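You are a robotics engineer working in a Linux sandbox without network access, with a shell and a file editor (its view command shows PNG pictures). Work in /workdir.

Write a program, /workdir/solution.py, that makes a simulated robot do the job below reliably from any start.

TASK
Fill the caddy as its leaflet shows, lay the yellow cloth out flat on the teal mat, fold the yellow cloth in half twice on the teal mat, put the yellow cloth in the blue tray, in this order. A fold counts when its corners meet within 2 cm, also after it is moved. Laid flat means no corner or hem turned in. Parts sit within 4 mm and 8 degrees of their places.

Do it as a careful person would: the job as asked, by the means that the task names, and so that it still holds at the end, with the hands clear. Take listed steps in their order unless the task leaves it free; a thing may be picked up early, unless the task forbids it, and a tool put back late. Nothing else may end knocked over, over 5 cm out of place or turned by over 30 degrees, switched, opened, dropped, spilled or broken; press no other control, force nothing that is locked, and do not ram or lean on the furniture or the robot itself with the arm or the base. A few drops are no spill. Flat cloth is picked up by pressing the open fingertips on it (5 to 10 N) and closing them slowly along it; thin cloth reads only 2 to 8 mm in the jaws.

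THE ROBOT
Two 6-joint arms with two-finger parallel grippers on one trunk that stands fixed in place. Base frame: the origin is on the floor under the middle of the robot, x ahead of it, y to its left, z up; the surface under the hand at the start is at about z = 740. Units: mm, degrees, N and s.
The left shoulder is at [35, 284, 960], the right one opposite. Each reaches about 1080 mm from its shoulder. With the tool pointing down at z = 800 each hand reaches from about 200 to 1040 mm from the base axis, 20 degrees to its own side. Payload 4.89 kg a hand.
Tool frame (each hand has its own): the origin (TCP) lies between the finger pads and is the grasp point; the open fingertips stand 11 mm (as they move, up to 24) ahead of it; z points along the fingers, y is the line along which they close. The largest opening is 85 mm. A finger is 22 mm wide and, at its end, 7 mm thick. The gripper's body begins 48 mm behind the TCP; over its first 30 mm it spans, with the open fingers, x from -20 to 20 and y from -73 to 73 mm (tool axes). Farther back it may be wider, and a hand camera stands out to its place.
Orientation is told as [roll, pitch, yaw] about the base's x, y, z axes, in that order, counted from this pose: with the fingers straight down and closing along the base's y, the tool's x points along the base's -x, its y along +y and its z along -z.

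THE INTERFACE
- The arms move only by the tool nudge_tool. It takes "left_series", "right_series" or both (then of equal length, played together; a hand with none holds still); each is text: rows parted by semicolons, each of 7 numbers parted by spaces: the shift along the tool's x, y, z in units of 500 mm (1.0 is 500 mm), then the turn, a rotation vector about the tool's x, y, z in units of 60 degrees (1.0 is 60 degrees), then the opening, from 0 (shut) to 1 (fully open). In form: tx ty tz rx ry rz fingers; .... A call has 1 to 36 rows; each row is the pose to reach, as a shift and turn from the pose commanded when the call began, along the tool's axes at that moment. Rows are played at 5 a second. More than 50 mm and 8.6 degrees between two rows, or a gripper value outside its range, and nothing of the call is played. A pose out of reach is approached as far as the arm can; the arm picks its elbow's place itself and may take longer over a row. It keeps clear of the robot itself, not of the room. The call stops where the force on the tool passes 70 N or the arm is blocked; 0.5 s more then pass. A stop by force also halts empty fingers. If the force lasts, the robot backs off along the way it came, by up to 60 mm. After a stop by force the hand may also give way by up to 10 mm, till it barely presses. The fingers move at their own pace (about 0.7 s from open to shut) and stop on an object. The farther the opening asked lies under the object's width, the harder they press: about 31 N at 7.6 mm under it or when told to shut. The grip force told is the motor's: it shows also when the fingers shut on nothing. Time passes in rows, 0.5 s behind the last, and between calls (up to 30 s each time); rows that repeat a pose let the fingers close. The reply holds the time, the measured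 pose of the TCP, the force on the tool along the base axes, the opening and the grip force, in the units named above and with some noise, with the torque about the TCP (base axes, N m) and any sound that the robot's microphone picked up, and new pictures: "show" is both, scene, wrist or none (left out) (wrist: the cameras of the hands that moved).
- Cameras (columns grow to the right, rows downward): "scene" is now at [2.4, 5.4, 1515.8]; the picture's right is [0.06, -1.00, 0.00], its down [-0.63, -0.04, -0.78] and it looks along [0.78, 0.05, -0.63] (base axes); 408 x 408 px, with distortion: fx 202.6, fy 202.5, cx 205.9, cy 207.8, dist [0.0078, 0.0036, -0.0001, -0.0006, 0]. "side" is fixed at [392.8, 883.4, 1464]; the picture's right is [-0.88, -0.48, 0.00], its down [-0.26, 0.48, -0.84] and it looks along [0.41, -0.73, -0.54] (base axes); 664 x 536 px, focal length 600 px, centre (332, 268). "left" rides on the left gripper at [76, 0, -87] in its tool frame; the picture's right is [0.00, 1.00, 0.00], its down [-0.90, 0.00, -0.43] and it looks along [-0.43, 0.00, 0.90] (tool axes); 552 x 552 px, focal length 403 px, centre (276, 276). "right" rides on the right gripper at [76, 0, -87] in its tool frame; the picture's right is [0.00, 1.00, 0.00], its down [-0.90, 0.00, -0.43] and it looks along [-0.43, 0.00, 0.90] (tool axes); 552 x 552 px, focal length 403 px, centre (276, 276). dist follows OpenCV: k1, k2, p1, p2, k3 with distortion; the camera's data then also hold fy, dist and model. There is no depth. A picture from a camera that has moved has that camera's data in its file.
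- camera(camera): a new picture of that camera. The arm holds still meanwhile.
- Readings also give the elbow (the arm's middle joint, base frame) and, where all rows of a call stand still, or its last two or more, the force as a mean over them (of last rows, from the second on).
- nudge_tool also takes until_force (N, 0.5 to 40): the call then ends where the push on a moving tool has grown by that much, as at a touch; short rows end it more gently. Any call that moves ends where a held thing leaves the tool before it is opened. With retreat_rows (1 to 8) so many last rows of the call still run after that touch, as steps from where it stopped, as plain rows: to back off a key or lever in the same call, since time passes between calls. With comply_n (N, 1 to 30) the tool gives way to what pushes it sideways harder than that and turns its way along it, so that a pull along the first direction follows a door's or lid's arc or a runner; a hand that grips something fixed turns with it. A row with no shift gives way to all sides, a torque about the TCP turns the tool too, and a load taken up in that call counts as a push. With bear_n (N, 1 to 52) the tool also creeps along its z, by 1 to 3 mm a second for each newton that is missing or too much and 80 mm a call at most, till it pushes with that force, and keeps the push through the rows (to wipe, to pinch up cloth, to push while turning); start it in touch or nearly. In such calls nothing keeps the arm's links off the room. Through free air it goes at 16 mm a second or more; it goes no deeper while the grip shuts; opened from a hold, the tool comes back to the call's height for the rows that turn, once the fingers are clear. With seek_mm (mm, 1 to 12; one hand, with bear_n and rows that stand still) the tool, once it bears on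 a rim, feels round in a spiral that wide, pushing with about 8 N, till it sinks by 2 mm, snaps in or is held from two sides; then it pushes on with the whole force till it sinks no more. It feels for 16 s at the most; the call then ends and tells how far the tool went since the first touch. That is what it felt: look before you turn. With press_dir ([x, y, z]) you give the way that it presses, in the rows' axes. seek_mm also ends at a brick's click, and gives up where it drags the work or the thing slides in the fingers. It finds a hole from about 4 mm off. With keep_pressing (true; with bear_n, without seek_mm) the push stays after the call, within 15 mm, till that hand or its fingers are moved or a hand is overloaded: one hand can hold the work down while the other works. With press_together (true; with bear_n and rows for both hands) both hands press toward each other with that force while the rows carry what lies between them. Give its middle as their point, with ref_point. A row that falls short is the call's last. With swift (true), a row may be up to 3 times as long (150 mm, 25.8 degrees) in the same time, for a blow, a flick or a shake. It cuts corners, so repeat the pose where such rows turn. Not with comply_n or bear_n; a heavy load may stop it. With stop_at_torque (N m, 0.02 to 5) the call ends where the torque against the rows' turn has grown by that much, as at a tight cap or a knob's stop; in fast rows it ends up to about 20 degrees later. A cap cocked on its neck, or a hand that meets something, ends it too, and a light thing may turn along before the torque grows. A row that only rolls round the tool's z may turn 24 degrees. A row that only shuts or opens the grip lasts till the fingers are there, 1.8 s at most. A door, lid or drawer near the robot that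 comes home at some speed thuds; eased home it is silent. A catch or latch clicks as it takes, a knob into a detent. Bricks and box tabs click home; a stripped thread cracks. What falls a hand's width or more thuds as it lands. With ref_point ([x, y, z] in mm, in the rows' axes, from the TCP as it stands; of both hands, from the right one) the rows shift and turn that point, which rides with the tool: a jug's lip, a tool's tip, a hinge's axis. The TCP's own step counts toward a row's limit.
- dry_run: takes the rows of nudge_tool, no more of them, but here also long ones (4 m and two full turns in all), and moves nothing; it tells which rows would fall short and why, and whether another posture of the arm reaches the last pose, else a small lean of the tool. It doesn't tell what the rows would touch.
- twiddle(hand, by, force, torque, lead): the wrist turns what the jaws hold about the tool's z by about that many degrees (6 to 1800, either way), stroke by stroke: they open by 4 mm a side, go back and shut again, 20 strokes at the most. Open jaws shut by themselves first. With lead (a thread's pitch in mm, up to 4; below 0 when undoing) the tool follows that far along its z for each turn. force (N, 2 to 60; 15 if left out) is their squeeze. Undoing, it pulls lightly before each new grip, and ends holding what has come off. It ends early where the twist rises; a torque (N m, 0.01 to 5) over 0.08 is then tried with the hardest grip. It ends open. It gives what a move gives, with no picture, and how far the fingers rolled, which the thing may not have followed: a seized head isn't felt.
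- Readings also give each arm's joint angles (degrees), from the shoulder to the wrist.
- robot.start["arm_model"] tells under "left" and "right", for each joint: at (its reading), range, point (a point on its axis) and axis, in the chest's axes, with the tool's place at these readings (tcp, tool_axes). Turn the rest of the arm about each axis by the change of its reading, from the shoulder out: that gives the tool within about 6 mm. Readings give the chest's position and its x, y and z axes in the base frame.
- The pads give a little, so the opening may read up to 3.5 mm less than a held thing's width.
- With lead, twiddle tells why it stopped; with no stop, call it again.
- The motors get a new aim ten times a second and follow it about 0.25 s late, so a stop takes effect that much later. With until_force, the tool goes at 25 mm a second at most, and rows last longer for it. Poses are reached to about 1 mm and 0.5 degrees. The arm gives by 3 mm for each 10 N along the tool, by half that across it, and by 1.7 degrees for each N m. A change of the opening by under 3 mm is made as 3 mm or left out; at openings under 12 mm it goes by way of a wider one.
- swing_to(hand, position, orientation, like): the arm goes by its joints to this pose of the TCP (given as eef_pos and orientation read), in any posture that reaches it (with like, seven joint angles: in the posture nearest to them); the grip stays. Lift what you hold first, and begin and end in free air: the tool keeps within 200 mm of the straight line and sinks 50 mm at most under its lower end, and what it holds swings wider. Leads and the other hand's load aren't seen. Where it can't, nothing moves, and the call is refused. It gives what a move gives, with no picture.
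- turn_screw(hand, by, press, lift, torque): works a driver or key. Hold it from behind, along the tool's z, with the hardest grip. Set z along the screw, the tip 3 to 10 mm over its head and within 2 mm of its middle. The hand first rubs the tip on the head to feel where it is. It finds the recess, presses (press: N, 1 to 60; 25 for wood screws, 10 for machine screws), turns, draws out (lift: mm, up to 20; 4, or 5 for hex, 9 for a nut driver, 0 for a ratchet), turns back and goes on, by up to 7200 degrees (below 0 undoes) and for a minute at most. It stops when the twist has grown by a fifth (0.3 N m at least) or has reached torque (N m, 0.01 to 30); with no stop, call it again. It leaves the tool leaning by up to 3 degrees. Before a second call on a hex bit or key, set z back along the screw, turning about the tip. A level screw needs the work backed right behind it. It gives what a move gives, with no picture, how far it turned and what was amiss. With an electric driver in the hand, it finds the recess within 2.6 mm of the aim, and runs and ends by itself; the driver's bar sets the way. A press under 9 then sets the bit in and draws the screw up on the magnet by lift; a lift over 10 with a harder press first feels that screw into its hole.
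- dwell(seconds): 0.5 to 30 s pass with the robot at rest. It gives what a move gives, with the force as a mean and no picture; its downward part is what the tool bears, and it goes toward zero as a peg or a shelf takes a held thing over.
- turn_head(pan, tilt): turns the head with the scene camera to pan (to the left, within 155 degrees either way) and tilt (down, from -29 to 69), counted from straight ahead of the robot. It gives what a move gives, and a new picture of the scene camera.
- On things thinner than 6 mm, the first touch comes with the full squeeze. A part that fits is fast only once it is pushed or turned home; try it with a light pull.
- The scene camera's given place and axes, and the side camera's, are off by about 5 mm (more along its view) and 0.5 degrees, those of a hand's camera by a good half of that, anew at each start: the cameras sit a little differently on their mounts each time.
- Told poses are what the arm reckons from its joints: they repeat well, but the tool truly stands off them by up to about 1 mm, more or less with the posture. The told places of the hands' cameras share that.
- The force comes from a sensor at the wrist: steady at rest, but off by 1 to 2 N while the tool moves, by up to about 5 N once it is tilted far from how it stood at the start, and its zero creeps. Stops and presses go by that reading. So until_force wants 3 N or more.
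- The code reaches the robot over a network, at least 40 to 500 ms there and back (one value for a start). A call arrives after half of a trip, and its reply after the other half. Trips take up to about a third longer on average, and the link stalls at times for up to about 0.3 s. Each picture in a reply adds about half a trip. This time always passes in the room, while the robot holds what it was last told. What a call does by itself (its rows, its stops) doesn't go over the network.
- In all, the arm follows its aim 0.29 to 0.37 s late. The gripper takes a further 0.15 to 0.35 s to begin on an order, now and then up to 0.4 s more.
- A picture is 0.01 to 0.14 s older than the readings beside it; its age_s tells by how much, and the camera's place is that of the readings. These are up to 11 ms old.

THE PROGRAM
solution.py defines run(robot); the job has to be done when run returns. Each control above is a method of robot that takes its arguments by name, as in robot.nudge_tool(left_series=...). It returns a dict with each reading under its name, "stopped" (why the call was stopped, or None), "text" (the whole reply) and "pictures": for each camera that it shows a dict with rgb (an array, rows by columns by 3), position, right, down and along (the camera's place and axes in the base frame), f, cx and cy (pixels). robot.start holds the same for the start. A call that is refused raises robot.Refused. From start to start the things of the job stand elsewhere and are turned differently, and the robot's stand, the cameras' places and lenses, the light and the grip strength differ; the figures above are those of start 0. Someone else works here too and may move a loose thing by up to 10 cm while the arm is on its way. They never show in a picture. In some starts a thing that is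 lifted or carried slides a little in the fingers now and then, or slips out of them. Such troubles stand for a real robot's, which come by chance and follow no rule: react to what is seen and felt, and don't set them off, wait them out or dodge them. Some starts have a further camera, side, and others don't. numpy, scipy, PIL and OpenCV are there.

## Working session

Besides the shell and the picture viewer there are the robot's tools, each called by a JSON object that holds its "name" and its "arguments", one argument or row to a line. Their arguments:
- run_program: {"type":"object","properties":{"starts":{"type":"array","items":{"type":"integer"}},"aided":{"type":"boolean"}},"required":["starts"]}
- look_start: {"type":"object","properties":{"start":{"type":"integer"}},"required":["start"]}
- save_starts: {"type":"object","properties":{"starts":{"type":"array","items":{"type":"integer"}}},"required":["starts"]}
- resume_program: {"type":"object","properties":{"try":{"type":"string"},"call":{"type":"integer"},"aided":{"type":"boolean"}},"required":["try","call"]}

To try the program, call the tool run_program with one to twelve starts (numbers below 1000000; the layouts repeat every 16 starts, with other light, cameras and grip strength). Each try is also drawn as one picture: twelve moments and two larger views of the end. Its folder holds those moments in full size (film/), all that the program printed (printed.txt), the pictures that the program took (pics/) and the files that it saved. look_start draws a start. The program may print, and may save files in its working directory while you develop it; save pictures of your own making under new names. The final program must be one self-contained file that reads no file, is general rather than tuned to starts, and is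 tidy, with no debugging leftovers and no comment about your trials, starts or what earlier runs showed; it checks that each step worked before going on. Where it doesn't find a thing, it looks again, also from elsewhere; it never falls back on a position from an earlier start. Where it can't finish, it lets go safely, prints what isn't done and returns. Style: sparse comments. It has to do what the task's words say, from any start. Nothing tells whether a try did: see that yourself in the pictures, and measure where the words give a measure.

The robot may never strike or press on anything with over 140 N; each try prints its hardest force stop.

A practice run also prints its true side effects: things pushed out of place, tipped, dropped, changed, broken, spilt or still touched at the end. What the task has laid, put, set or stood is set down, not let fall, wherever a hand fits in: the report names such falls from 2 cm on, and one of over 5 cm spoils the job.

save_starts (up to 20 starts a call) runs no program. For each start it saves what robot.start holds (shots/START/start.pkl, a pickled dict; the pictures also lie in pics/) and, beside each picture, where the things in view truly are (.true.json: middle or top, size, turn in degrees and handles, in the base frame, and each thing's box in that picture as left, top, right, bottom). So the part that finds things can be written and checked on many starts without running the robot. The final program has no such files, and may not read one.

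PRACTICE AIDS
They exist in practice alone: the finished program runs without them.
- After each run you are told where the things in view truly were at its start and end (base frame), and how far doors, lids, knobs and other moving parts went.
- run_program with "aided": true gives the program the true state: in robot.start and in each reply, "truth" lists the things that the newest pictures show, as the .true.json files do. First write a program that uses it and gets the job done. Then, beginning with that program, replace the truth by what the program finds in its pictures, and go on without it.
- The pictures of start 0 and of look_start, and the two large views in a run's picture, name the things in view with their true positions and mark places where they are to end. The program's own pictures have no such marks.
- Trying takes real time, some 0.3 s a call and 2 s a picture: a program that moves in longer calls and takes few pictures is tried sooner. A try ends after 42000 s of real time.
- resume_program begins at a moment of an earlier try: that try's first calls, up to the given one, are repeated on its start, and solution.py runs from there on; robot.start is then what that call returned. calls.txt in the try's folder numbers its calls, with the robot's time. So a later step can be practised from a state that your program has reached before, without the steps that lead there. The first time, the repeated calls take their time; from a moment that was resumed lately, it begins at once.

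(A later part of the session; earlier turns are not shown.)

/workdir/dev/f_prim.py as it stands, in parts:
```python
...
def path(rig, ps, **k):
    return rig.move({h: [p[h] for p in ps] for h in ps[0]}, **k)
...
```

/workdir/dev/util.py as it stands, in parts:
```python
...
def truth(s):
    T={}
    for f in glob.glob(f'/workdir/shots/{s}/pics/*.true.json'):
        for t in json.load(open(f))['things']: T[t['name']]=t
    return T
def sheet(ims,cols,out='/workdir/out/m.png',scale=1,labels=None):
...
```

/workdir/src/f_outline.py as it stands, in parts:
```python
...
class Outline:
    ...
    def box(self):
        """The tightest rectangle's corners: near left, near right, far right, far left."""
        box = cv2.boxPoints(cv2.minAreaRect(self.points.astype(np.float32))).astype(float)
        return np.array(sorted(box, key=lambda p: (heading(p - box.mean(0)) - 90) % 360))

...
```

```bash
cd /workdir && for s in 6; do echo == $s; sed -n '/FILLED/,$p' runs/039_start$s/log.txt | grep 'pinched\|trailed\|stretch\|SETB\|@see\|@lower\|@TRAY\|@tray\|@hem\|@tip\|clamped' | sed 's/stopped in row.*got/STOP/' | cut -c1-190; done
```

```text
== 6
[146 331s 408r] @@pinched [162 -268] 70.77 24 2.7 | T 74,-334,1 111,-439,21 190,-361,19 160,-244,7 o=0.24 d=113,112,122,125,121,202
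[155 358s 532r] @trailed 0.66 57.12 False | T -82,-137,4 -186,-81,3 -65,-29,3 49,-182,76 o=0.44 d=118,132,204,156,109,266
[164 377s 624r] @tip 30.24 | T -106,-136,5 -212,-80,1 -75,-12,3 9,-187,74 o=0.45 d=120,153,207,143,128,256
[173 398s 737r] @tip -8.86 | T -142,-135,6 -250,-82,0 -92,6,3 -52,-189,85 o=0.45 d=120,181,215,131,150,241
[182 417s 845r] @tip -9.49 | T -142,-135,5 -250,-82,0 -92,6,3 -71,-189,86 o=0.43 d=120,181,213,120,150,226
[191 436s 948r] @tip -15.77 | T -148,-135,5 -256,-82,-2 -93,7,3 -88,-190,88 o=0.43 d=121,186,215,116,152,219
[200 455s 1088r] @tip -15.76 | T -148,-135,6 -256,-82,-2 -93,7,3 -100,-189,90 o=0.42 d=121,186,215,111,152,210
[207 467s 1128r] @tip -14.87 | T -148,-135,3 -255,-82,-2 -95,9,3 -82,-156,5 o=0.47 d=120,184,166,69,153,188
[215 486s 1146r] @tip -14.83 | T -148,-135,3 -255,-82,-2 -95,9,3 -82,-156,5 o=0.47 d=120,184,166,69,153,188
[223 504s 1161r] @tip -15.56 | T -148,-135,3 -255,-82,-2 -95,9,3 -82,-156,5 o=0.47 d=120,184,166,69,153,188
[223 504s 1162r] @@SETBACK the cloth does not slide | T -148,-135,3 -255,-82,-2 -95,9,3 -82,-156,5 o=0.47 d=120,184,166,69,153,188
[243 559s 1269r] @@pinched [-113 -31] 152.17 0 2.4 | T -152,-133,13 -242,-68,1 -108,13,11 -87,-148,5 o=0.44 d=112,157,162,67,152,174
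[252 580s 1414r] @trailed 0.57 97.12 False | T -27,-117,4 0,-145,4 21,-137,21 -145,-80,3 o=0.33 d=39,28,176,124,55,159
[259 593s 1451r] @tip 97.01 | T -25,-117,6 -2,-143,3 26,-109,8 -146,-81,3 o=0.39 d=35,44,174,126,52,157
[267 613s 1494r] @tip -9.76 | T -122,-103,7 -95,-124,3 -75,-80,10 -251,-90,0 o=0.39 d=34,49,177,130,52,160
[275 631s 1530r] @tip -9.75 | T -122,-103,6 -95,-124,3 -75,-80,10 -251,-90,0 o=0.4 d=34,49,177,130,52,160
[283 649s 1561r] @tip -9.59 | T -122,-103,6 -95,-124,3 -75,-80,10 -251,-90,0 o=0.4 d=34,49,177,130,52,160
[291 667s 1592r] @tip -9.34 | T -122,-103,6 -95,-124,3 -75,-80,10 -251,-90,0 o=0.4 d=34,49,177,130,52,160
[299 685s 1625r] @tip -9.87 | T -122,-103,6 -95,-124,3 -75,-80,10 -251,-90,0 o=0.4 d=34,49,177,130,52,160
[307 703s 1654r] @tip -9.75 | T -122,-103,6 -95,-124,3 -75,-80,10 -251,-90,0 o=0.4 d=34,49,177,130,52,160
[315 721s 1680r] @tip -9.76 | T -122,-103,6 -95,-124,3 -75,-80,10 -251,-90,0 o=0.4 d=34,49,177,130,52,160
[315 721s 1681r] @@SETBACK the cloth does not slide | T -122,-103,6 -95,-124,3 -75,-80,10 -251,-90,0 o=0.4 d=34,49,177,130,52,160
[329 754s 1757r] @@pinched [-66 -54] 129.06 0 2.1 | T -121,-100,17 -99,-119,3 -78,-76,27 -236,-78,1 o=0.34 d=32,54,160,118,50,143
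[338 779s 1916r] @trailed 0.59 52.40 False | T -191,-122,3 -110,-43,3 87,-188,85 -17,-118,19 o=0.39 d=113,258,142,175,297,121
[345 791s 1954r] @tip 52.13 | T -191,-122,3 -110,-43,3 119,-194,2 -18,-119,18 o=0.44 d=113,274,157,174,318,120
[353 811s 1985r] @tip -8.73 | T -250,-121,1 -169,-39,3 62,-184,3 -77,-114,17 o=0.45 d=115,273,156,174,318,120
[361 829s 2009r] @tip -9.73 | T -251,-123,1 -170,-40,3 62,-184,3 -78,-114,16 o=0.45 d=116,273,157,174,319,119
[369 847s 2036r] @tip -10.30 | T -251,-123,1 -170,-40,3 62,-184,3 -78,-114,16 o=0.45 d=116,273,157,174,319,119
[377 865s 2063r] @tip -9.88 | T -251,-123,1 -170,-40,3 62,-184,3 -78,-114,16 o=0.45 d=116,273,157,174,319,119
[385 883s 2080r] @tip -9.78 | T -251,-123,1 -170,-40,3 62,-184,3 -78,-114,16 o=0.45 d=116,273,157,174,319,119
[393 901s 2101r] @tip -9.75 | T -251,-123,1 -170,-40,3 62,-184,3 -78,-114,16 o=0.45 d=116,273,157,174,319,119
[401 919s 2133r] @tip -10.73 | T -252,-124,1 -172,-40,3 60,-184,3 -79,-114,16 o=0.45 d=116,273,156,174,318,120
[401 919s 2134r] @@SETBACK the cloth does not slide | T -252,-124,1 -172,-40,3 60,-184,3 -79,-114,16 o=0.45 d=116,273,156,174,318,120
[418 965s 2280r] @@pinched [47 -140] 140.61 8 3.3 | T -244,-118,1 -139,-31,3 45,-162,9 -63,-118,19 o=0.43 d=136,226,117,182,292,117
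[427 988s 2425r] @trailed 0.51 58.64 False | T -185,-102,5 -67,-62,3 85,-187,68 -34,-152,6 o=0.35 d=125,207,139,159,290,96
[436 1008s 2546r] @tip 23.10 | T -219,-102,1 -100,-62,3 40,-186,69 -68,-152,7 o=0.34 d=126,198,129,159,281,96
[443 1021s 2580r] @tip 23.23 | T -219,-102,1 -101,-62,3 70,-194,2 -67,-152,7 o=0.37 d=125,216,143,160,303,96
[451 1040s 2608r] @tip -8.56 | T -250,-103,1 -134,-57,3 57,-198,3 -95,-145,7 o=0.4 d=125,237,161,161,321,96
[459 1057s 2632r] @tip -8.55 | T -250,-103,1 -134,-57,3 57,-198,3 -95,-145,7 o=0.4 d=125,237,161,161,321,96
[467 1075s 2657r] @tip -9.32 | T -250,-104,1 -135,-57,3 57,-198,3 -96,-145,7 o=0.4 d=124,238,162,159,321,96
[475 1093s 2682r] @tip -8.77 | T -250,-104,1 -135,-57,3 57,-198,3 -96,-145,7 o=0.4 d=124,238,162,159,321,96
[483 1112s 2709r] @tip -9.56 | T -250,-104,1 -135,-57,3 57,-198,3 -96,-145,7 o=0.4 d=124,238,162,159,321,96
[491 1130s 2734r] @tip -9.61 | T -250,-104,1 -135,-57,3 57,-198,3 -96,-145,7 o=0.4 d=124,238,162,159,321,96
[491 1130s 2735r] @@SETBACK the cloth does not slide | T -250,-104,1 -135,-57,3 57,-198,3 -96,-145,7 o=0.4 d=124,238,162,159,321,96
[512 1186s 2842r] @@pinched [46 -156] 159.79 8 3.3 | T -246,-103,1 -123,-57,3 43,-192,24 -90,-147,6 o=0.38 d=131,215,142,162,303,96
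[521 1208s 2980r] @trailed 0.37 86.11 False | T -156,-74,3 -89,-149,10 76,-204,80 -28,-152,5 o=0.27 d=101,187,138,150,277,61
[528 1221s 3017r] @tip 86.01 | T -156,-74,3 -90,-147,9 104,-203,1 -28,-151,5 o=0.29 d=99,202,142,149,290,62
[536 1241s 3048r] @tip -15.77 | T -257,-79,4 -175,-142,10 45,-187,3 -116,-133,6 o=0.32 d=104,225,170,151,321,60
[544 1259s 3064r] @tip -15.60 | T -257,-79,4 -175,-142,10 45,-187,3 -116,-133,6 o=0.32 d=104,225,170,151,321,60
[552 1277s 3084r] @tip -15.43 | T -257,-79,3 -175,-142,10 45,-187,3 -116,-133,6 o=0.32 d=104,225,170,151,321,60
[560 1295s 3101r] @tip -15.58 | T -257,-79,3 -175,-142,10 45,-187,3 -116,-133,6 o=0.32 d=104,225,170,151,321,60
[568 1312s 3121r] @tip -15.32 | T -257,-79,3 -175,-142,10 45,-187,3 -116,-133,6 o=0.32 d=104,225,170,151,321,60
[576 1330s 3140r] @tip -15.78 | T -257,-79,3 -175,-142,10 45,-187,3 -116,-133,6 o=0.32 d=104,225,170,151,321,60
[584 1348s 3159r] @tip -14.94 | T -257,-79,3 -175,-142,10 45,-187,3 -116,-133,6 o=0.32 d=104,225,170,151,321,60
[584 1348s 3160r] @@SETBACK the cloth does not slide | T -257,-79,3 -175,-142,10 45,-187,3 -116,-133,6 o=0.32 d=104,225,170,151,321,60
[597 1386s 3249r] @@pinched [40 -144] 160.62 8 3.3 | T -250,-76,3 -164,-143,10 33,-182,21 -111,-135,4 o=0.3 d=109,201,152,151,303,54
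[606 1408s 3356r] @trailed 0.39 76.20 False | T -167,-82,6 -100,-161,10 79,-207,78 -33,-149,5 o=0.27 d=104,197,146,150,285,68
[613 1421s 3390r] @tip 76.14 | T -167,-82,6 -101,-158,9 104,-205,2 -33,-149,5 o=0.3 d=101,210,148,150,298,69
[621 1440s 3420r] @tip -13.87 | T -255,-85,3 -177,-156,11 54,-191,3 -114,-133,5 o=0.32 d=106,234,178,149,327,67
[629 1458s 3441r] @tip -13.77 | T -255,-85,3 -177,-156,11 54,-191,3 -114,-133,5 o=0.32 d=106,234,178,149,327,67
[637 1476s 3458r] @tip -13.77 | T -255,-85,3 -177,-156,11 54,-191,3 -114,-133,5 o=0.32 d=106,234,178,149,327,67
[645 1494s 3477r] @tip -13.78 | T -255,-85,3 -177,-156,11 54,-191,3 -114,-133,5 o=0.32 d=106,234,178,149,327,67
[653 1512s 3497r] @tip -13.85 | T -255,-85,3 -177,-156,11 54,-191,3 -114,-133,5 o=0.32 d=106,234,178,149,327,67
[661 1530s 3518r] @tip -13.87 | T -256,-86,3 -177,-156,11 54,-191,3 -114,-133,5 o=0.32 d=106,234,178,150,327,67
[669 1548s 3539r] @tip -13.88 | T -256,-86,3 -177,-156,11 54,-191,3 -114,-133,5 o=0.32 d=106,234,178,150,327,67
[669 1548s 3540r] @@SETBACK the cloth does not slide | T -256,-86,3 -177,-156,11 54,-191,3 -114,-133,5 o=0.32 d=106,234,178,150,327,67
[684 1588s 3638r] @@pinched [44 -145] 160.44 8 3.9 | T -240,-83,4 -159,-156,11 38,-183,15 -100,-137,4 o=0.3 d=109,199,146,150,296,62
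[693 1610s 3781r] @trailed 0.37 85.05 False | T -159,-82,6 -86,-149,9 82,-202,71 -35,-161,5 o=0.26 d=99,187,140,147,277,53
[700 1623s 3820r] @tip 85.01 | T -159,-82,5 -87,-146,8 103,-200,2 -34,-161,5 o=0.29 d=96,198,142,148,287,55
[708 1643s 3860r] @tip -9.60 | T -252,-87,5 -171,-142,9 46,-188,3 -117,-143,5 o=0.33 d=98,222,169,146,315,54
[716 1661s 3883r] @tip -11.86 | T -254,-88,3 -171,-142,9 46,-188,3 -117,-143,5 o=0.33 d=99,222,169,148,316,54
[724 1679s 3905r] @tip -11.62 | T -254,-88,3 -171,-142,9 46,-188,3 -117,-143,5 o=0.33 d=99,222,169,148,316,54
[732 1697s 3927r] @tip -12.57 | T -254,-88,3 -171,-142,9 46,-188,3 -117,-143,5 o=0.33 d=99,222,169,148,316,54
[740 1715s 3950r] @tip -11.89 | T -254,-88,3 -171,-142,9 46,-188,3 -117,-143,5 o=0.33 d=99,222,169,148,316,54
[748 1733s 3972r] @tip -12.30 | T -254,-88,3 -171,-142,9 46,-188,3 -117,-143,5 o=0.33 d=99,222,169,148,316,54
[756 1751s 3995r] @tip -12.76 | T -254,-87,3 -171,-142,9 46,-188,3 -117,-143,5 o=0.33 d=100,222,169,148,317,54
[756 1751s 3995r] @@SETBACK the cloth does not slide | T -254,-87,3 -171,-142,9 46,-188,3 -117,-143,5 o=0.33 d=100,222,169,148,317,54
[770 1789s 4098r] @@pinched [42 -147] 140.40 8 3.3 | T -247,-84,4 -159,-147,10 26,-169,29 -113,-144,5 o=0.3 d=108,187,143,147,287,46
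[779 1812s 4225r] @trailed 0.38 95.02 False | T -150,-86,8 -78,-145,7 74,-197,88 -18,-156,6 o=0.26 d=93,180,130,149,262,61
[786 1825s 4260r] @tip 95.00 | T -150,-86,7 -78,-144,7 103,-198,2 -18,-156,5 o=0.29 d=92,189,128,149,277,61
[794 1845s 4290r] @tip -13.61 | T -257,-92,8 -171,-140,8 41,-184,2 -112,-136,5 o=0.32 d=98,217,160,152,312,59
[802 1863s 4312r] @tip -13.76 | T -257,-92,8 -171,-140,8 41,-184,2 -112,-136,5 o=0.32 d=98,217,160,152,312,59
[810 1881s 4328r] @tip -13.76 | T -257,-92,8 -171,-140,8 41,-184,2 -112,-136,5 o=0.32 d=98,217,160,152,312,59
[818 1899s 4348r] @tip -13.60 | T -257,-92,8 -171,-140,8 41,-184,2 -112,-136,5 o=0.32 d=98,217,160,152,312,59
[826 1917s 4369r] @tip -13.62 | T -257,-92,8 -171,-140,8 41,-184,2 -112,-136,5 o=0.32 d=98,217,160,152,312,59
[834 1935s 4390r] @tip -13.39 | T -257,-92,8 -171,-140,8 41,-184,2 -112,-136,5 o=0.32 d=98,217,160,152,312,59
[842 1953s 4407r] @tip -13.44 | T -257,-92,8 -171,-140,8 41,-184,2 -112,-136,5 o=0.32 d=98,217,160,152,312,59
[842 1953s 4407r] @@SETBACK the cloth does not slide | T -257,-92,8 -171,-140,8 41,-184,2 -112,-136,5 o=0.32 d=98,217,160,152,312,59
```

```bash
cd /workdir && for s in 10; do echo == $s; sed -n '/FILLED/,$p' runs/039_start$s/log.txt | grep 'pinched\|trailed\|stretch\|SETB\|@see\|@lower\|@TRAY\|@tray\|@hem\|@tip\|clamped' | sed 's/stopped in row.*got/STOP/' | cut -c1-190; done
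```

```text
== 10
[131 336s 402r] @@pinched [107 -306] 97.43 0 4.9 | T 44,-401,0 108,-490,3 60,-436,25 119,-303,10 o=0.19 d=110,76,146,123,46,187
[140 362s 544r] @trailed 0.46 120.0 False | T -107,-132,2 -122,21,2 20,-203,0 70,-129,77 o=0.3 d=154,264,118,192,145,254
[147 376s 574r] @tip 128.0 | T -104,-136,2 -114,20,2 20,-203,0 83,-125,10 o=0.34 d=156,259,101,188,140,244
[155 399s 619r] @tip -23.66 | T -216,-138,0 -257,12,-23 -67,-166,2 -36,-79,18 o=0.35 d=157,262,95,191,152,242
[164 417s 665r] @@clamped [1.8] | T -216,-139,0 -269,14,9 -67,-166,2 -36,-79,18 o=0.35 d=162,271,95,191,151,251
[173 439s 750r] @trailed 0.82 -30.77 False | T -125,59,2 75,121,111 -161,119,3 -268,-8,-12 o=0.6 d=236,260,167,159,70,387
[176 443s 762r] @tip 22.26 | T -75,68,2 123,122,112 -106,128,3 -221,6,0 o=0.6 d=233,254,168,159,68,380
[185 466s 853r] @tip -22.63 | T -106,63,2 77,121,115 -137,126,2 -261,9,-6 o=0.59 d=223,242,171,164,70,376
[191 478s 904r] @@clamped [1.8] | T -106,63,2 77,121,115 -137,126,2 -261,9,7 o=0.59 d=223,242,171,164,70,372
[195 486s 945r] @@SETBACK the cloth has slipped from the fingers | T -285,-11,120 -297,153,339 -357,-12,106 -295,-172,336 o=0.25 d=274,292,287,270,73,325
[216 549s 1181r] @@pinched [-19 33] 81.37 0 2.8 | T -39,0,2 6,31,6 1,58,3 -113,26,2 o=0.24 d=55,28,119,78,70,119
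[225 575s 1325r] @trailed 0.52 35.69 False | T -208,-26,2 -29,-26,5 52,-114,64 -142,-117,4 o=0.37 d=179,133,203,112,281,146
[234 598s 1468r] @tip -21.73 | T -263,-28,-4 -81,-20,5 -13,-115,68 -195,-116,3 o=0.37 d=182,132,193,111,274,149
[243 615s 1583r] @@clamped [1.8] | T -261,-26,6 -80,-20,5 -13,-115,68 -196,-115,3 o=0.36 d=181,132,194,110,270,150
[248 628s 1664r] stretch 252.90 351.92 STOP [-0.2 -3 -0.4] [0.3 2.8 -1 ] | 
[255 644s 1753r] @trailed 0.49 63.11 False | T 4,161,29 -129,-84,6 -24,-159,41 -180,-28,2 o=0.46 d=280,133,207,265,321,76
[264 667s 1842r] @tip 18.65 | T -38,161,31 -145,-93,2 -12,-226,0 -224,-30,0 o=0.54 d=278,187,288,268,389,101
[273 689s 1937r] @tip -25.76 | T -84,162,32 -181,-95,2 -42,-226,1 -265,-34,-7 o=0.55 d=276,190,294,269,391,104
[279 702s 1980r] @@clamped [1.8] | T -84,162,32 -181,-95,2 -42,-226,1 -264,-34,8 o=0.55 d=276,190,293,267,391,103
[284 713s 2037r] stretch 216.44 271.41 STOP [-0.2 -3.3 0.2] [-0.4 2.5 -0.5] | 
[291 731s 2108r] @trailed 1.03 48.00 True | T 91,125,22 -191,119,5 -194,-168,0 76,-152,33 o=0.95 d=283,287,273,278,410,381
[298 751s 2162r] @hem [-51 -48] [[-189, 120], [-194, -168]] | T 91,125,22 -191,119,5 -194,-168,0 102,-157,2 o=0.97 d=283,287,296,283,410,402
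[307 772s 2204r] @hem [24.7 25 ] [[-266, 121], [-267, -172]] | T 21,125,21 -263,118,-8 -261,-170,-11 31,-156,2 o=0.93 d=286,288,293,282,410,401
[318 792s 2262r] @@clamped [1.8, 1.8] | T 21,125,21 -260,117,7 -262,-169,8 32,-156,2 o=0.94 d=281,286,294,282,409,399
[324 802s 2310r] stretch 252.09 252.99 None [-0.3 0 -0.4] [-0.2 -0.3 0.1] | 
[333 822s 2395r] @see 1.0 True [299.7 295.6] [289 293 277 294] [(95, 1, (1.0)), (103, 0, (0.8)), (90, 2, (1.0)), (180, 1299, (0.0)), (91, 2, (0.8))] | T 126,150,19 -160,144,4 -164,-145,2 134
[342 843s 2431r] @hem [25.6 27.4] [[-266, 147], [-270, -148]] | T 23,150,19 -263,143,-11 -265,-146,-10 31,-135,2 o=0.95 d=288,289,296,286,415,404
[353 862s 2476r] @@clamped [1.8, 1.8] | T 23,150,19 -260,143,5 -264,-147,8 31,-135,2 o=0.96 d=283,290,295,286,414,402
[361 877s 2552r] @lower left ([-20.2, -3.5], [-188.2, 144.3], (0.85)) | T -184,147,3 -48,143,143 -46,-147,149 -187,-137,2 o=0.53 d=195,290,204,284,355,344
[362 877s 2557r] @lower right ([-16.1, 10.7], [-184.1, -137.3], (1.0)) | T -184,147,3 -48,143,143 -46,-147,149 -187,-137,2 o=0.53 d=195,290,204,284,355,344
[375 898s 2654r] @see 0.5 True [297.7 151 ] [287 150 298 140] [(90, 2, (1.0)), (90, 1, (1.0)), (90, 1, (1.0)), (87, 3, (1.0))] | T -189,150,3 -189,146,9 -191,-142,1 -188,-136,2 o=0.49 d=7,28
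[385 924s 2721r] @hem [27.6 23.6] [[-269, 79], [-263, -75]] | T 28,78,3 25,76,8 -264,71,-17 -259,67,-14 o=0.49 d=6,290,7,288,293,285
[396 946s 2775r] @@clamped [2.4, 2.1] | T 28,78,3 25,76,8 -267,70,12 -260,66,7 o=0.51 d=6,292,9,288,295,285
[404 960s 2849r] @lower left ([-14.7, -19.2], [-190.7, 57.6], (0.76)) | T -188,65,13 -168,74,2 -55,66,155 -56,62,150 o=0.27 d=25,190,6,190,195,186
[405 960s 2854r] @lower right ([-2.7, 4.1], [-178.7, -72.9], (0.95)) | T -188,65,13 -168,74,2 -55,66,155 -56,62,150 o=0.27 d=25,190,6,190,195,186
[418 983s 2945r] @see 0.25 True [151.6 155.5] [146 145 147 157] [(83, 2, (1.0)), (76, 4, (0.9)), (96, 2, (1.0)), (84, 2, (1.0))] | T -191,65,8 -170,74,2 -198,60,10 -195,59,9 o=0.27 d=24,32,3
[429 1016s 3036r] @hem [-54.3] [[-182, 69], [-186, -74]] | T -37,-75,5 -58,-82,2 -30,-69,8 -32,-68,7 o=0.27 d=23,32,2,9,10,30
[437 1037s 3079r] @hem [27.7] [[-272, 69], [-271, -76]] | T -117,-71,6 -138,-79,2 -111,-65,9 -114,-64,8 o=0.28 d=23,31,3,8,9,29
[443 1049s 3099r] @@clamped [9.4] | T -120,-72,5 -140,-80,2 -114,-66,8 -116,-65,7 o=0.27 d=22,30,2,8,9,29
[449 1060s 3140r] @tray [0.8 -1 0 -0.3 0 0 ] (1.0, 0.42) | T -87,-310,4 -36,-390,92 -7,-379,70 24,-242,0 o=0.17 d=129,38,157,131,124,184
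[462 1097s 3189r] @TRAY [142.6 246.1] | T -96,-327,4 -41,-405,4 -12,-390,12 26,-233,0 o=0.28 d=95,33,162,155,105,184
[462 1097s 3190r] @@SETBACK the cloth is not in the tray | T -96,-327,4 -41,-405,4 -12,-390,12 26,-233,0 o=0.28 d=95,33,162,155,105,184
[479 1149s 3327r] @@pinched [-15 -277] 80.79 0 2.1 | T -93,-321,5 -32,-396,4 -4,-378,13 28,-243,11 o=0.25 d=96,34,139,145,105,164
[489 1177s 3479r] @trailed 0.51 106.34 False | T -6,-92,5 -138,-107,4 -11,-57,2 66,-107,46 o=0.3 d=133,137,102,84,35,208
[496 1191s 3520r] @tip 115.05 | T -7,-81,9 -129,-107,4 -15,-54,2 72,-101,3 o=0.34 d=125,126,99,82,29,201
[504 1214s 3559r] @tip -21.75 | T -127,-70,7 -262,-110,-6 -140,-48,2 -35,-85,2 o=0.37 d=141,137,111,93,26,229
[513 1232s 3596r] @@clamped [1.8] | T -126,-69,7 -257,-109,5 -140,-48,2 -35,-85,2 o=0.37 d=137,132,111,92,26,223
[517 1238s 3628r] @@SETBACK the cloth has slipped from the fingers | T -373,23,138 -296,-8,420 -368,18,154 -262,-51,25 o=0.15 d=294,277,181,175,17,399
[542 1306s 3692r] @@SETBACK the cloth is not where it was | T -378,94,-740 -181,-88,-740 -428,-25,-740 -264,-22,-739 o=0.35 d=268,255,164,163,129,106
[565 1371s 3747r] @@SETBACK the cloth is not where it was | T -378,94,-740 -181,-88,-740 -428,-25,-740 -264,-22,-739 o=0.35 d=268,255,164,163,129,106
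[588 1437s 3803r] @@SETBACK the cloth is not where it was | T -378,94,-740 -181,-88,-740 -428,-25,-740 -264,-22,-739 o=0.35 d=268,255,164,163,129,106
[611 1503s 3862r] @@SETBACK the cloth is not where it was | T -378,94,-740 -181,-88,-740 -428,-25,-740 -264,-22,-739 o=0.35 d=268,255,164,163,129,106
[634 1569s 3916r] @@SETBACK the cloth is not where it was | T -378,94,-740 -181,-88,-740 -428,-25,-740 -264,-22,-739 o=0.35 d=268,255,164,163,129,106
[657 1635s 3973r] @@SETBACK the cloth is not where it was | T -378,94,-740 -181,-88,-740 -428,-25,-740 -264,-22,-739 o=0.35 d=268,255,164,163,129,106
[680 1702s 4028r] @@SETBACK the cloth is not where it was | T -378,94,-740 -181,-88,-740 -428,-25,-740 -264,-22,-739 o=0.35 d=268,255,164,163,129,106
```

```bash
cd /workdir && grep -n '^\[\(19[1-5]\|44[3-9]\|51[3-7]\) ' runs/039_start10/log.txt | cut -c1-260; python3 - <<EOF
import json
R=[json.loads(l) for l in open('runs/039_start10/truth.jsonl')]
for r in R:
    if r['name']=='nudge_tool' and (190<=r['n']<=197 or 441<=r['n']<=449 or 512<=r['n']<=519):
        print(r['n'],r['stopped'],[(r[h+'_finger_gap'],r[h+'_gripper_force'],r[h+'_wrist_force']) for h in ('left','right')], r['say'][:3])
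EOF
for s in 2 5 6 7 10 11 13; do echo $s $(grep -o 'swept.*|' runs/039_start$s/log.txt | grep -o '(\(-\?[0-9.]*\), \[' | tr -d '(,[' | tr '\n' ' ' | cut -c1-400); done
```

```text
98:[191 478s 904r] @@clamped [1.8] | T -106,63,2 77,121,115 -137,126,2 -261,9,7 o=0.59 d=223,242,171,164,70,372
99:[193 481s 912r] swept (-8, 45, 55) [(1.8, [-236, 12, 46])] | 
100:[194 486s 940r] @@swept (0, 320, 0) [(1.8, [-296, 137, 327]), (1.0, [-295, -165, 328])] | T -287,-11,121 -297,153,339 -357,-12,106 -295,-172,336 o=0.25 d=273,292,287,269,72,325
101:[195 486s 945r] @@SETBACK the cloth has slipped from the fingers | T -285,-11,120 -297,153,339 -357,-12,106 -295,-172,336 o=0.25 d=274,292,287,270,73,325
200:[443 1049s 3099r] @@clamped [9.4] | T -120,-72,5 -140,-80,2 -114,-66,8 -116,-65,7 o=0.27 d=22,30,2,8,9,29
201:[445 1052s 3107r] swept (-8, 45, 55) [(9.4, [-235, -6, 47])] | 
202:[446 1055s 3120r] swept (-90, 196.0, 10) [(10.1, [-154, -6, 199])] | 
203:[447 1060s 3137r] @@swept (-150, 206.0, 10) [(10.1, [0, -335, 210])] | T -87,-310,4 -36,-390,92 -7,-379,70 24,-242,0 o=0.17 d=129,38,157,131,124,184
204:[449 1060s 3140r] @tray [0.8 -1 0 -0.3 0 0 ] (1.0, 0.42) | T -87,-310,4 -36,-390,92 -7,-379,70 24,-242,0 o=0.17 d=129,38,157,131,124,184
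228:[513 1232s 3596r] @@clamped [1.8] | T -126,-69,7 -257,-109,5 -140,-48,2 -35,-85,2 o=0.37 d=137,132,111,92,26,223
229:[515 1234s 3604r] swept (-8, 45, 55) [(1.8, [-236, -115, 47])] | 
230:[516 1238s 3625r] @@swept (0, 410, 0) [(1.0, [-295, -15, 413])] | T -366,37,138 -296,-8,420 -363,31,156 -256,-47,25 o=0.16 d=294,275,186,179,19,399
231:[517 1238s 3628r] @@SETBACK the cloth has slipped from the fingers | T -373,23,138 -296,-8,420 -368,18,154 -262,-51,25 o=0.15 d=294,277,181,175,17,399
191 None [(1.8, 21.6, [0.2, -0.5, -0.2]), (1.8, 22.3, [0.8, 0.7, 0.4])] []
193 None [(1.8, 21.7, [0.3, -0.5, -0.1]), (1.8, 21.3, [-0.1, 1.3, -0.7])] []
194 None [(1.8, 21.9, [-0.1, -0.1, -0.3]), (1.0, 21.6, [0.5, 1.0, -1.3])] []
197 None [(1.8, 21.8, [-0.3, -0.4, -0.5]), (49.7, 0.1, [0.6, 0.9, -1.3])] []
441 None [(85.0, 0.1, [0.0, -0.6, -0.5]), (66.5, 0.1, [0.4, 1.3, -0.7])] []
443 None [(85.0, 0.0, [0.0, -0.5, -0.4]), (9.4, 21.8, [0.3, 0.7, 0.3])] []
445 None [(85.0, 0.0, [-0.2, -0.4, -0.4]), (9.4, 21.9, [0.3, 0.9, -0.5])] []
446 None [(85.0, 0.0, [0.1, -0.4, -0.5]), (10.1, 21.5, [-1.0, 0.2, -1.3])] []
447 None [(85.0, 0.1, [0.0, -0.4, -0.6]), (10.1, 22.4, [0.4, 0.8, -0.8])] []
512 None [(1.8, 21.9, [0.6, 1.3, -0.3]), (85.0, 0.1, [0.0, 0.3, -0.9])] []
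513 None [(1.8, 22.6, [0.3, 1.4, -0.5]), (85.0, 0.0, [-0.3, 0.2, -1.0])] []
515 None [(1.8, 22.1, [-0.1, 1.2, -0.8]), (85.0, 0.2, [-0.1, 0.4, -0.9])] []
516 None [(1.0, 22.0, [-0.7, -0.2, -1.4]), (85.0, 0.0, [-0.3, 0.3, -1.0])] []
519 None [(49.7, 0.0, [-0.5, -0.3, -1.1]), (85.0, 0.2, [-0.2, 0.4, -1.0])] []
2 2.5 2.5 2.5 2.5 2.5 1.7 1.7 1.7 1.7 1.7 1.7 1.7 1.7 1.7 1.7 1.7 1.7 1.7 1.7 1.7 1.7 1.7 1.7 1.7 1.7 1.7 1.7 1.7 1.7 1.7 1.7 1.7 1.7 1.7 1.7 1.7 1.7 1.7 1.7 1.7 1.7 1.7 1.7 1.7 1.7 2.0 2.0 2.0 2.0 2.0 2.0 2.0 2.0 2.0 2.0 3.1 3.1 3.1 3.1
5 1.6 1.6 1.2 1.2 1.2 1.2 1.2 1.2 1.2 1.2 1.2 1.2 1.2 1.2 1.6 1.2 1.6 1.2 1.6 1.2 1.6 2.0 1.6 2.0 1.6 2.0 1.6 2.0 1.6 2.0 1.6 2.0 1.6 2.0 1.6 2.0 1.6 2.0 1.6 2.0 1.6 2.0 1.6 2.0 1.6 2.0 1.6 2.0 1.6 2.0 1.6 2.0 1.6 2.0 1.6 2.0 1.6 2.0 1.6 2.0 1.6 2.0 1.6 2.0 1.6 2.0 1.6 2.0 2.0 2.0 1.6 2.0 1.6 2.4 2.4 2.4 2.4
6 2.7 2.7 2.7 2.7 2.7 2.7 2.7 2.7 2.7 2.7 2.4 2.4 2.4 2.4 2.4 2.1 2.1 2.1 2.1 2.1 2.7 2.7 2.7 2.7 2.7 2.7 3.3 3.3 3.3 3.3 3.3 3.3 3.3 3.3 3.3 3.3 3.9 3.9 3.9 3.9 3.9 3.3 3.3 3.3 3.3 3.3
7 2.0 2.0 2.0 2.0 2.0 1.5 1.5 1.5 1.5 1.5 1.5 1.5 1.5 1.1 1.5 1.1 1.5 1.1 0.9 1.5 1.5 1.5 1.5 1.5 1.5 1.5 1.5 1.5 1.5 1.5 1.5 1.5 1.5 1.5 1.5 1.5 1.5 1.5 1.5 1.5 1.5 1.5 1.5 1.5 1.5 1.5 1.5 1.5 1.5 1.5 1.5 1.5 1.5 1.5 1.5 1.5 1.5 1.5 1.5 1.5 1.5 1.5 1.5 1.5 1.5 1.5 1.5 2.0 2.0 2.0 2.0 2.0 2.0 2.0 2.0 2.0 2.0 2.9 2.4 2.4
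10 4.5 4.5 4.5 4.5 4.5 1.8 1.8 1.8 1.8 1.8 1.8 1.8 1.8 1.0 2.8 2.8 2.8 2.8 2.8 1.8 1.8 2.8 1.8 2.8 1.8 2.8 1.8 1.8 1.8 1.8 1.8 1.8 1.8 1.8 1.8 1.8 1.8 1.8 1.8 1.8 1.8 1.8 1.8 1.8 1.8 1.8 1.8 1.8 1.8 1.8 1.8 1.8 1.8 2.1 2.1 2.1 2.1 2.1 2.1 2.1 2.1 2.1 2.1 9.4 10.1 10.1 10.1 2.1 2.1 2.1 2.1 2.1 1.8 1.0
11 3.6 3.6 3.6 3.6 3.6 1.5 1.5 1.5 1.5 1.5 1.5 1.5 1.5 1.5 1.5 1.5 1.5 1.5 1.5 1.5 1.5 1.5 1.5 1.5 1.5 1.5 1.5 1.5 1.5 1.5 1.5 1.5 1.5 1.5 1.5 1.5 1.5 1.5 1.5 1.5 1.5 1.5 1.5 1.5 1.5 2.1 2.1 2.1 2.1 2.1 2.1 2.1 2.1 2.1 2.1 2.7 2.7 2.7 2.7
13 2.3 2.3 2.3 2.3 2.3 2.3 2.3 1.6 1.6 2.3 1.6 2.3 1.6 2.3 1.6 1.6 1.6 1.6 1.6 1.6 1.6 1.6 1.6 1.6 1.6 1.6 1.6 1.6 1.6 1.6 1.6 1.6 1.6 1.6 1.6 1.6 1.6 1.6 1.6 1.6 1.6 2.0 2.0 2.0 2.0 2.0 2.0 2.0 2.0 2.0 2.0 2.7 2.7 2.7 2.7
```

```bash
cd /workdir && grep '^\[\(2[5-8][0-9]\) ' runs/039_start6/log.txt | cut -c1-200; grep -h 'pressed\|slid' runs/039_start13/log.txt | head -10 | cut -c1-140;  python3 - <<EOF
import json
R=[json.loads(l) for l in open('runs/039_start6/truth.jsonl')]
for r in R:
    if r['name']=='nudge_tool' and (259<=r['n']<=275):
        print(r['n'],r['opts'],r['stopped'],[(r[h+'_eef_pos'],r[h+'_orientation'],r[h+'_wrist_force']) for h in ('left',)], r['say'][:3])
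EOF
head -1 runs/039_start6/log.txt | cut -c1-400; ls runs/039_start6/ | grep '_02[5-8]' | tr '\n' ' '
```

```text
[252 580s 1414r] @trailed 0.57 97.12 False | T -27,-117,4 0,-145,4 21,-137,21 -145,-80,3 o=0.33 d=39,28,176,124,55,159
[253 583s 1430r] @@swept (-20, 15, 0) [(2.4, [94, -171, 20])] | T -25,-117,6 -1,-144,3 25,-112,8 -146,-81,3 o=0.38 d=36,42,174,126,50,158
[259 593s 1451r] @tip 97.01 | T -25,-117,6 -2,-143,3 26,-109,8 -146,-81,3 o=0.39 d=35,44,174,126,52,157
[262 602s 1467r] pressed [((4.39), [0 , 0.3, 0.3])] | 
[263 606s 1483r] @@slid [-124 0] 0.0 None [([-213.7, -83 , 4.5], [4 , 0.5, 18 ])] | T -120,-103,7 -93,-125,3 -73,-81,10 -251,-87,0 o=0.4 d=35,49,178,132,52,163
[267 613s 1494r] @tip -9.76 | T -122,-103,7 -95,-124,3 -75,-80,10 -251,-90,0 o=0.39 d=34,49,177,130,52,160
[270 622s 1510r] pressed [((4.49), [0.3, 0 , 0.3])] | 
[271 624s 1519r] @@slid [-17.2 0 ] 0.0 None [([-218.8, -89 , 4.7], [1 , -0.1, 0.9])] | T -122,-103,6 -95,-124,3 -75,-80,10 -251,-90,1 o=0.4 d=34,49,177,130,52,160
[275 631s 1530r] @tip -9.75 | T -122,-103,6 -95,-124,3 -75,-80,10 -251,-90,0 o=0.4 d=34,49,177,130,52,160
[278 640s 1544r] pressed [((4.79), [0 , 0.2, -0.4])] | 
[279 642s 1551r] @@slid [-17.2 0 ] 0.0 None [([-219.6, -87.9, 4.7], [0 , 0 , 1.3])] | T -122,-103,6 -95,-124,3 -75,-80,10 -251,-90,1 o=0.4 d=34,49,177,130,52,160
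[283 649s 1561r] @tip -9.59 | T -122,-103,6 -95,-124,3 -75,-80,10 -251,-90,0 o=0.4 d=34,49,177,130,52,160
[286 658s 1574r] pressed [((5.19), [-0.2, 0.1, 0 ])] | 
[287 660s 1582r] @@slid [-17.4 0 ] 0.0 None [([-219.5, -88 , 4.6], [0.3, -0.2, 2.5])] | T -122,-103,6 -95,-124,3 -75,-80,10 -251,-90,1 o=0.4 d=34,49,177,130,52,160
[146 309s 499r] pressed [((1.90), [-0.4, -0.5, 3.8])] | 
[147 311s 516r] @@slid [-73.7 0 ] 0.0 None [([-142.6, -2.8, 6.3], [3 , 0 , 18.2])] | T -168,-129,3 -188,13,20 -23,-224,1 -28,-144,94 o=0.31 
[155 328s 598r] pressed [((2.10), [0.2, 0.2, 2.1])] | 
[156 330s 609r] @@slid [-40.1 0 ] 0.0 None [([-176.7, -2.1, 6.3], [2.9, -0.1, 13.3])] | T -199,-129,2 -216,15,21 -50,-224,1 -68,-144,96 o=0.
[164 347s 705r] pressed [((2.60), [-0.4, 0 , 0.7])] | 
[165 349s 718r] @@slid [-45.2 0 ] 0.0 None [([-214.6, -1.1, 4.2], [2.9, 0.3, 13.8])] | T -233,-129,1 -259,14,14 -86,-223,1 -114,-144,98 o=0.
[194 405s 1029r] pressed [((2.80), [-1.8, -0.4, 5 ])] | 
[195 408s 1043r] @@slid [-70.6 0 ] 0.0 None [([-145.6, -112.5, 6.9], [3.2, 0.5, 16.7])] | T -182,21,3 -64,133,30 -192,-120,3 -57,-223,19 o=0
[203 425s 1116r] pressed [((2.70), [-2.1, -0.7, 5.4])] | 
[204 427s 1129r] @@slid [-76.1 0 ] 0.0 None [([-216.6, -117.8, 4.9], [2.8, -0.7, 15.4])] | T -254,15,-1 -141,134,32 -261,-127,-2 -111,-223,1
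260 {} None [([713.3, 118.3, 796.3], [-0.2, -22.2, 0.4], [0.4, 0.3, 1.2])] []
261 {} None [([713.5, 117.1, 775.5], [0.3, -22.0, -0.2], [-0.1, -0.2, 1.1])] []
262 {'bear_n': 5} None [([714.8, 117.5, 771.5], [0.2, -22.0, -0.1], [0.4, 0.6, 1.5])] []
263 {'bear_n': 5} None [([596.8, 116.6, 767.2], [0.0, -22.8, 0.0], [4.4, 0.8, 19.2])] []
265 {} None [([596.5, 117.4, 828.2], [-0.2, -21.9, 0.1], [0.4, -0.5, 0.9])] []
266 {} None [([499.4, 116.6, 1000.0], [25.2, 0.0, -89.7], [0.6, 0.3, 0.6])] []
268 {} None [([605.4, 110.7, 795.3], [0.3, -21.7, 0.2], [0.1, 0.1, 1.3])] []
269 {} None [([606.4, 111.2, 775.7], [-0.3, -21.8, 0.4], [0.4, 0.3, 1.3])] []
270 {'bear_n': 5} None [([608.2, 111.7, 771.6], [-0.3, -21.8, 0.4], [0.4, 0.1, 1.6])] []
271 {'bear_n': 5} None [([591.8, 110.7, 767.4], [-0.1, -22.4, -0.1], [1.1, 0.0, 2.2])] []
273 {} None [([591.2, 110.6, 836.7], [-0.1, -22.3, -0.1], [0.5, 0.2, 1.2])] []
274 {} None [([499.8, 109.9, 1000.7], [25.0, 0.2, -89.8], [0.4, 0.1, 1.3])] []
[24 59s 55r] {'left': [-0 , 0.3, 0.2, -0.1, 1.3, 0.7], 'right': [-0.1, 0 , -0.4, -1.6, 0.2, -5.8]} [819.6 200.2 740.4 0.2 0 0 ] [905.5 603.6 740.4 263.5 0 0 ] [729.8 -134.8 740.4 0.1 0 0 ] -240.5 | 
o_0252.jpg o_0259.jpg o_0267.jpg o_0275.jpg o_0283.jpg p_0253_side.jpg p_0263_side.jpg p_0271_side.jpg p_0279_side.jpg p_0287_side.jpg 
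```

```bash
cd /workdir && ls runs/039_start10 | grep '_04[3-6]' | tr '\n' ' '; ls runs/039_start13 | grep '_03[7-9]' | tr '\n' ' '; ls runs/039_start2 | grep '_0\(39\|4[01]\)' | tr '\n' ' '; ls runs/039_start13/pics | tail -12 | tr '\n' ' '
```

```text
o_0437.jpg o_0437b.jpg o_0462.jpg p_0433_side.jpg p_0439_right.jpg p_0441_right.jpg p_0443_right.jpg p_0447_side.jpg p_0450_side.jpg p_0462_side.jpg o_0372.jpg o_0372b.jpg o_0392.jpg p_0374_right.jpg p_0376_right.jpg p_0378_right.jpg p_0382_side.jpg p_0385_side.jpg o_0392.jpg o_0392b.jpg o_0412.jpg p_0394_right.jpg p_0396_right.jpg p_0398_right.jpg p_0402_side.jpg p_0405_side.jpg 425_right.json 425_right.png 430_side.json 430_side.png 431_right.json 431_right.png 433_side.json 433_side.png 437_right.json 437_right.png 439_right.json 439_right.png 
```

```bash
cd /workdir && python3 - <<'EOF'
import sys; sys.path.insert(0,'dev')
from util import *
import glob
def crop(f,box,k):
    im=np.array(Image.open(f).convert('RGB'))[box[1]:box[3],box[0]:box[2]]; return cv2.resize(im,(400,400),interpolation=cv2.INTER_CUBIC)
a='runs/039_start10/';b='runs/039_start13/';c='runs/039_start2/'
full=(0,0,552,552)
ims=[crop(a+'p_0439_right.jpg',(76,150,476,550),1),crop(a+'p_0441_right.jpg',(76,150,476,550),1),crop(a+'p_0443_right.jpg',(76,150,476,550),1),crop(a+'p_0447_side.jpg',(330,100,600,370),1),
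 crop(b+'p_0376_right.jpg',(76,150,476,550),1),crop(b+'p_0378_right.jpg',(76,150,476,550),1),crop(b+'p_0385_side.jpg',(330,100,600,370),1),crop(b+'pics/439_right.png',(126,100,426,400),1),
 crop(b+'pics/437_right.png',(126,100,426,400),1)]+[crop(f,(126,100,426,400),1) for f in sorted(glob.glob(c+'pics/*_right.png'))[-2:]]+[crop(c+'p_0405_side.jpg',(330,100,600,370),1)]
sheet(ims,4)
EOF
```

```text
(no output)
```

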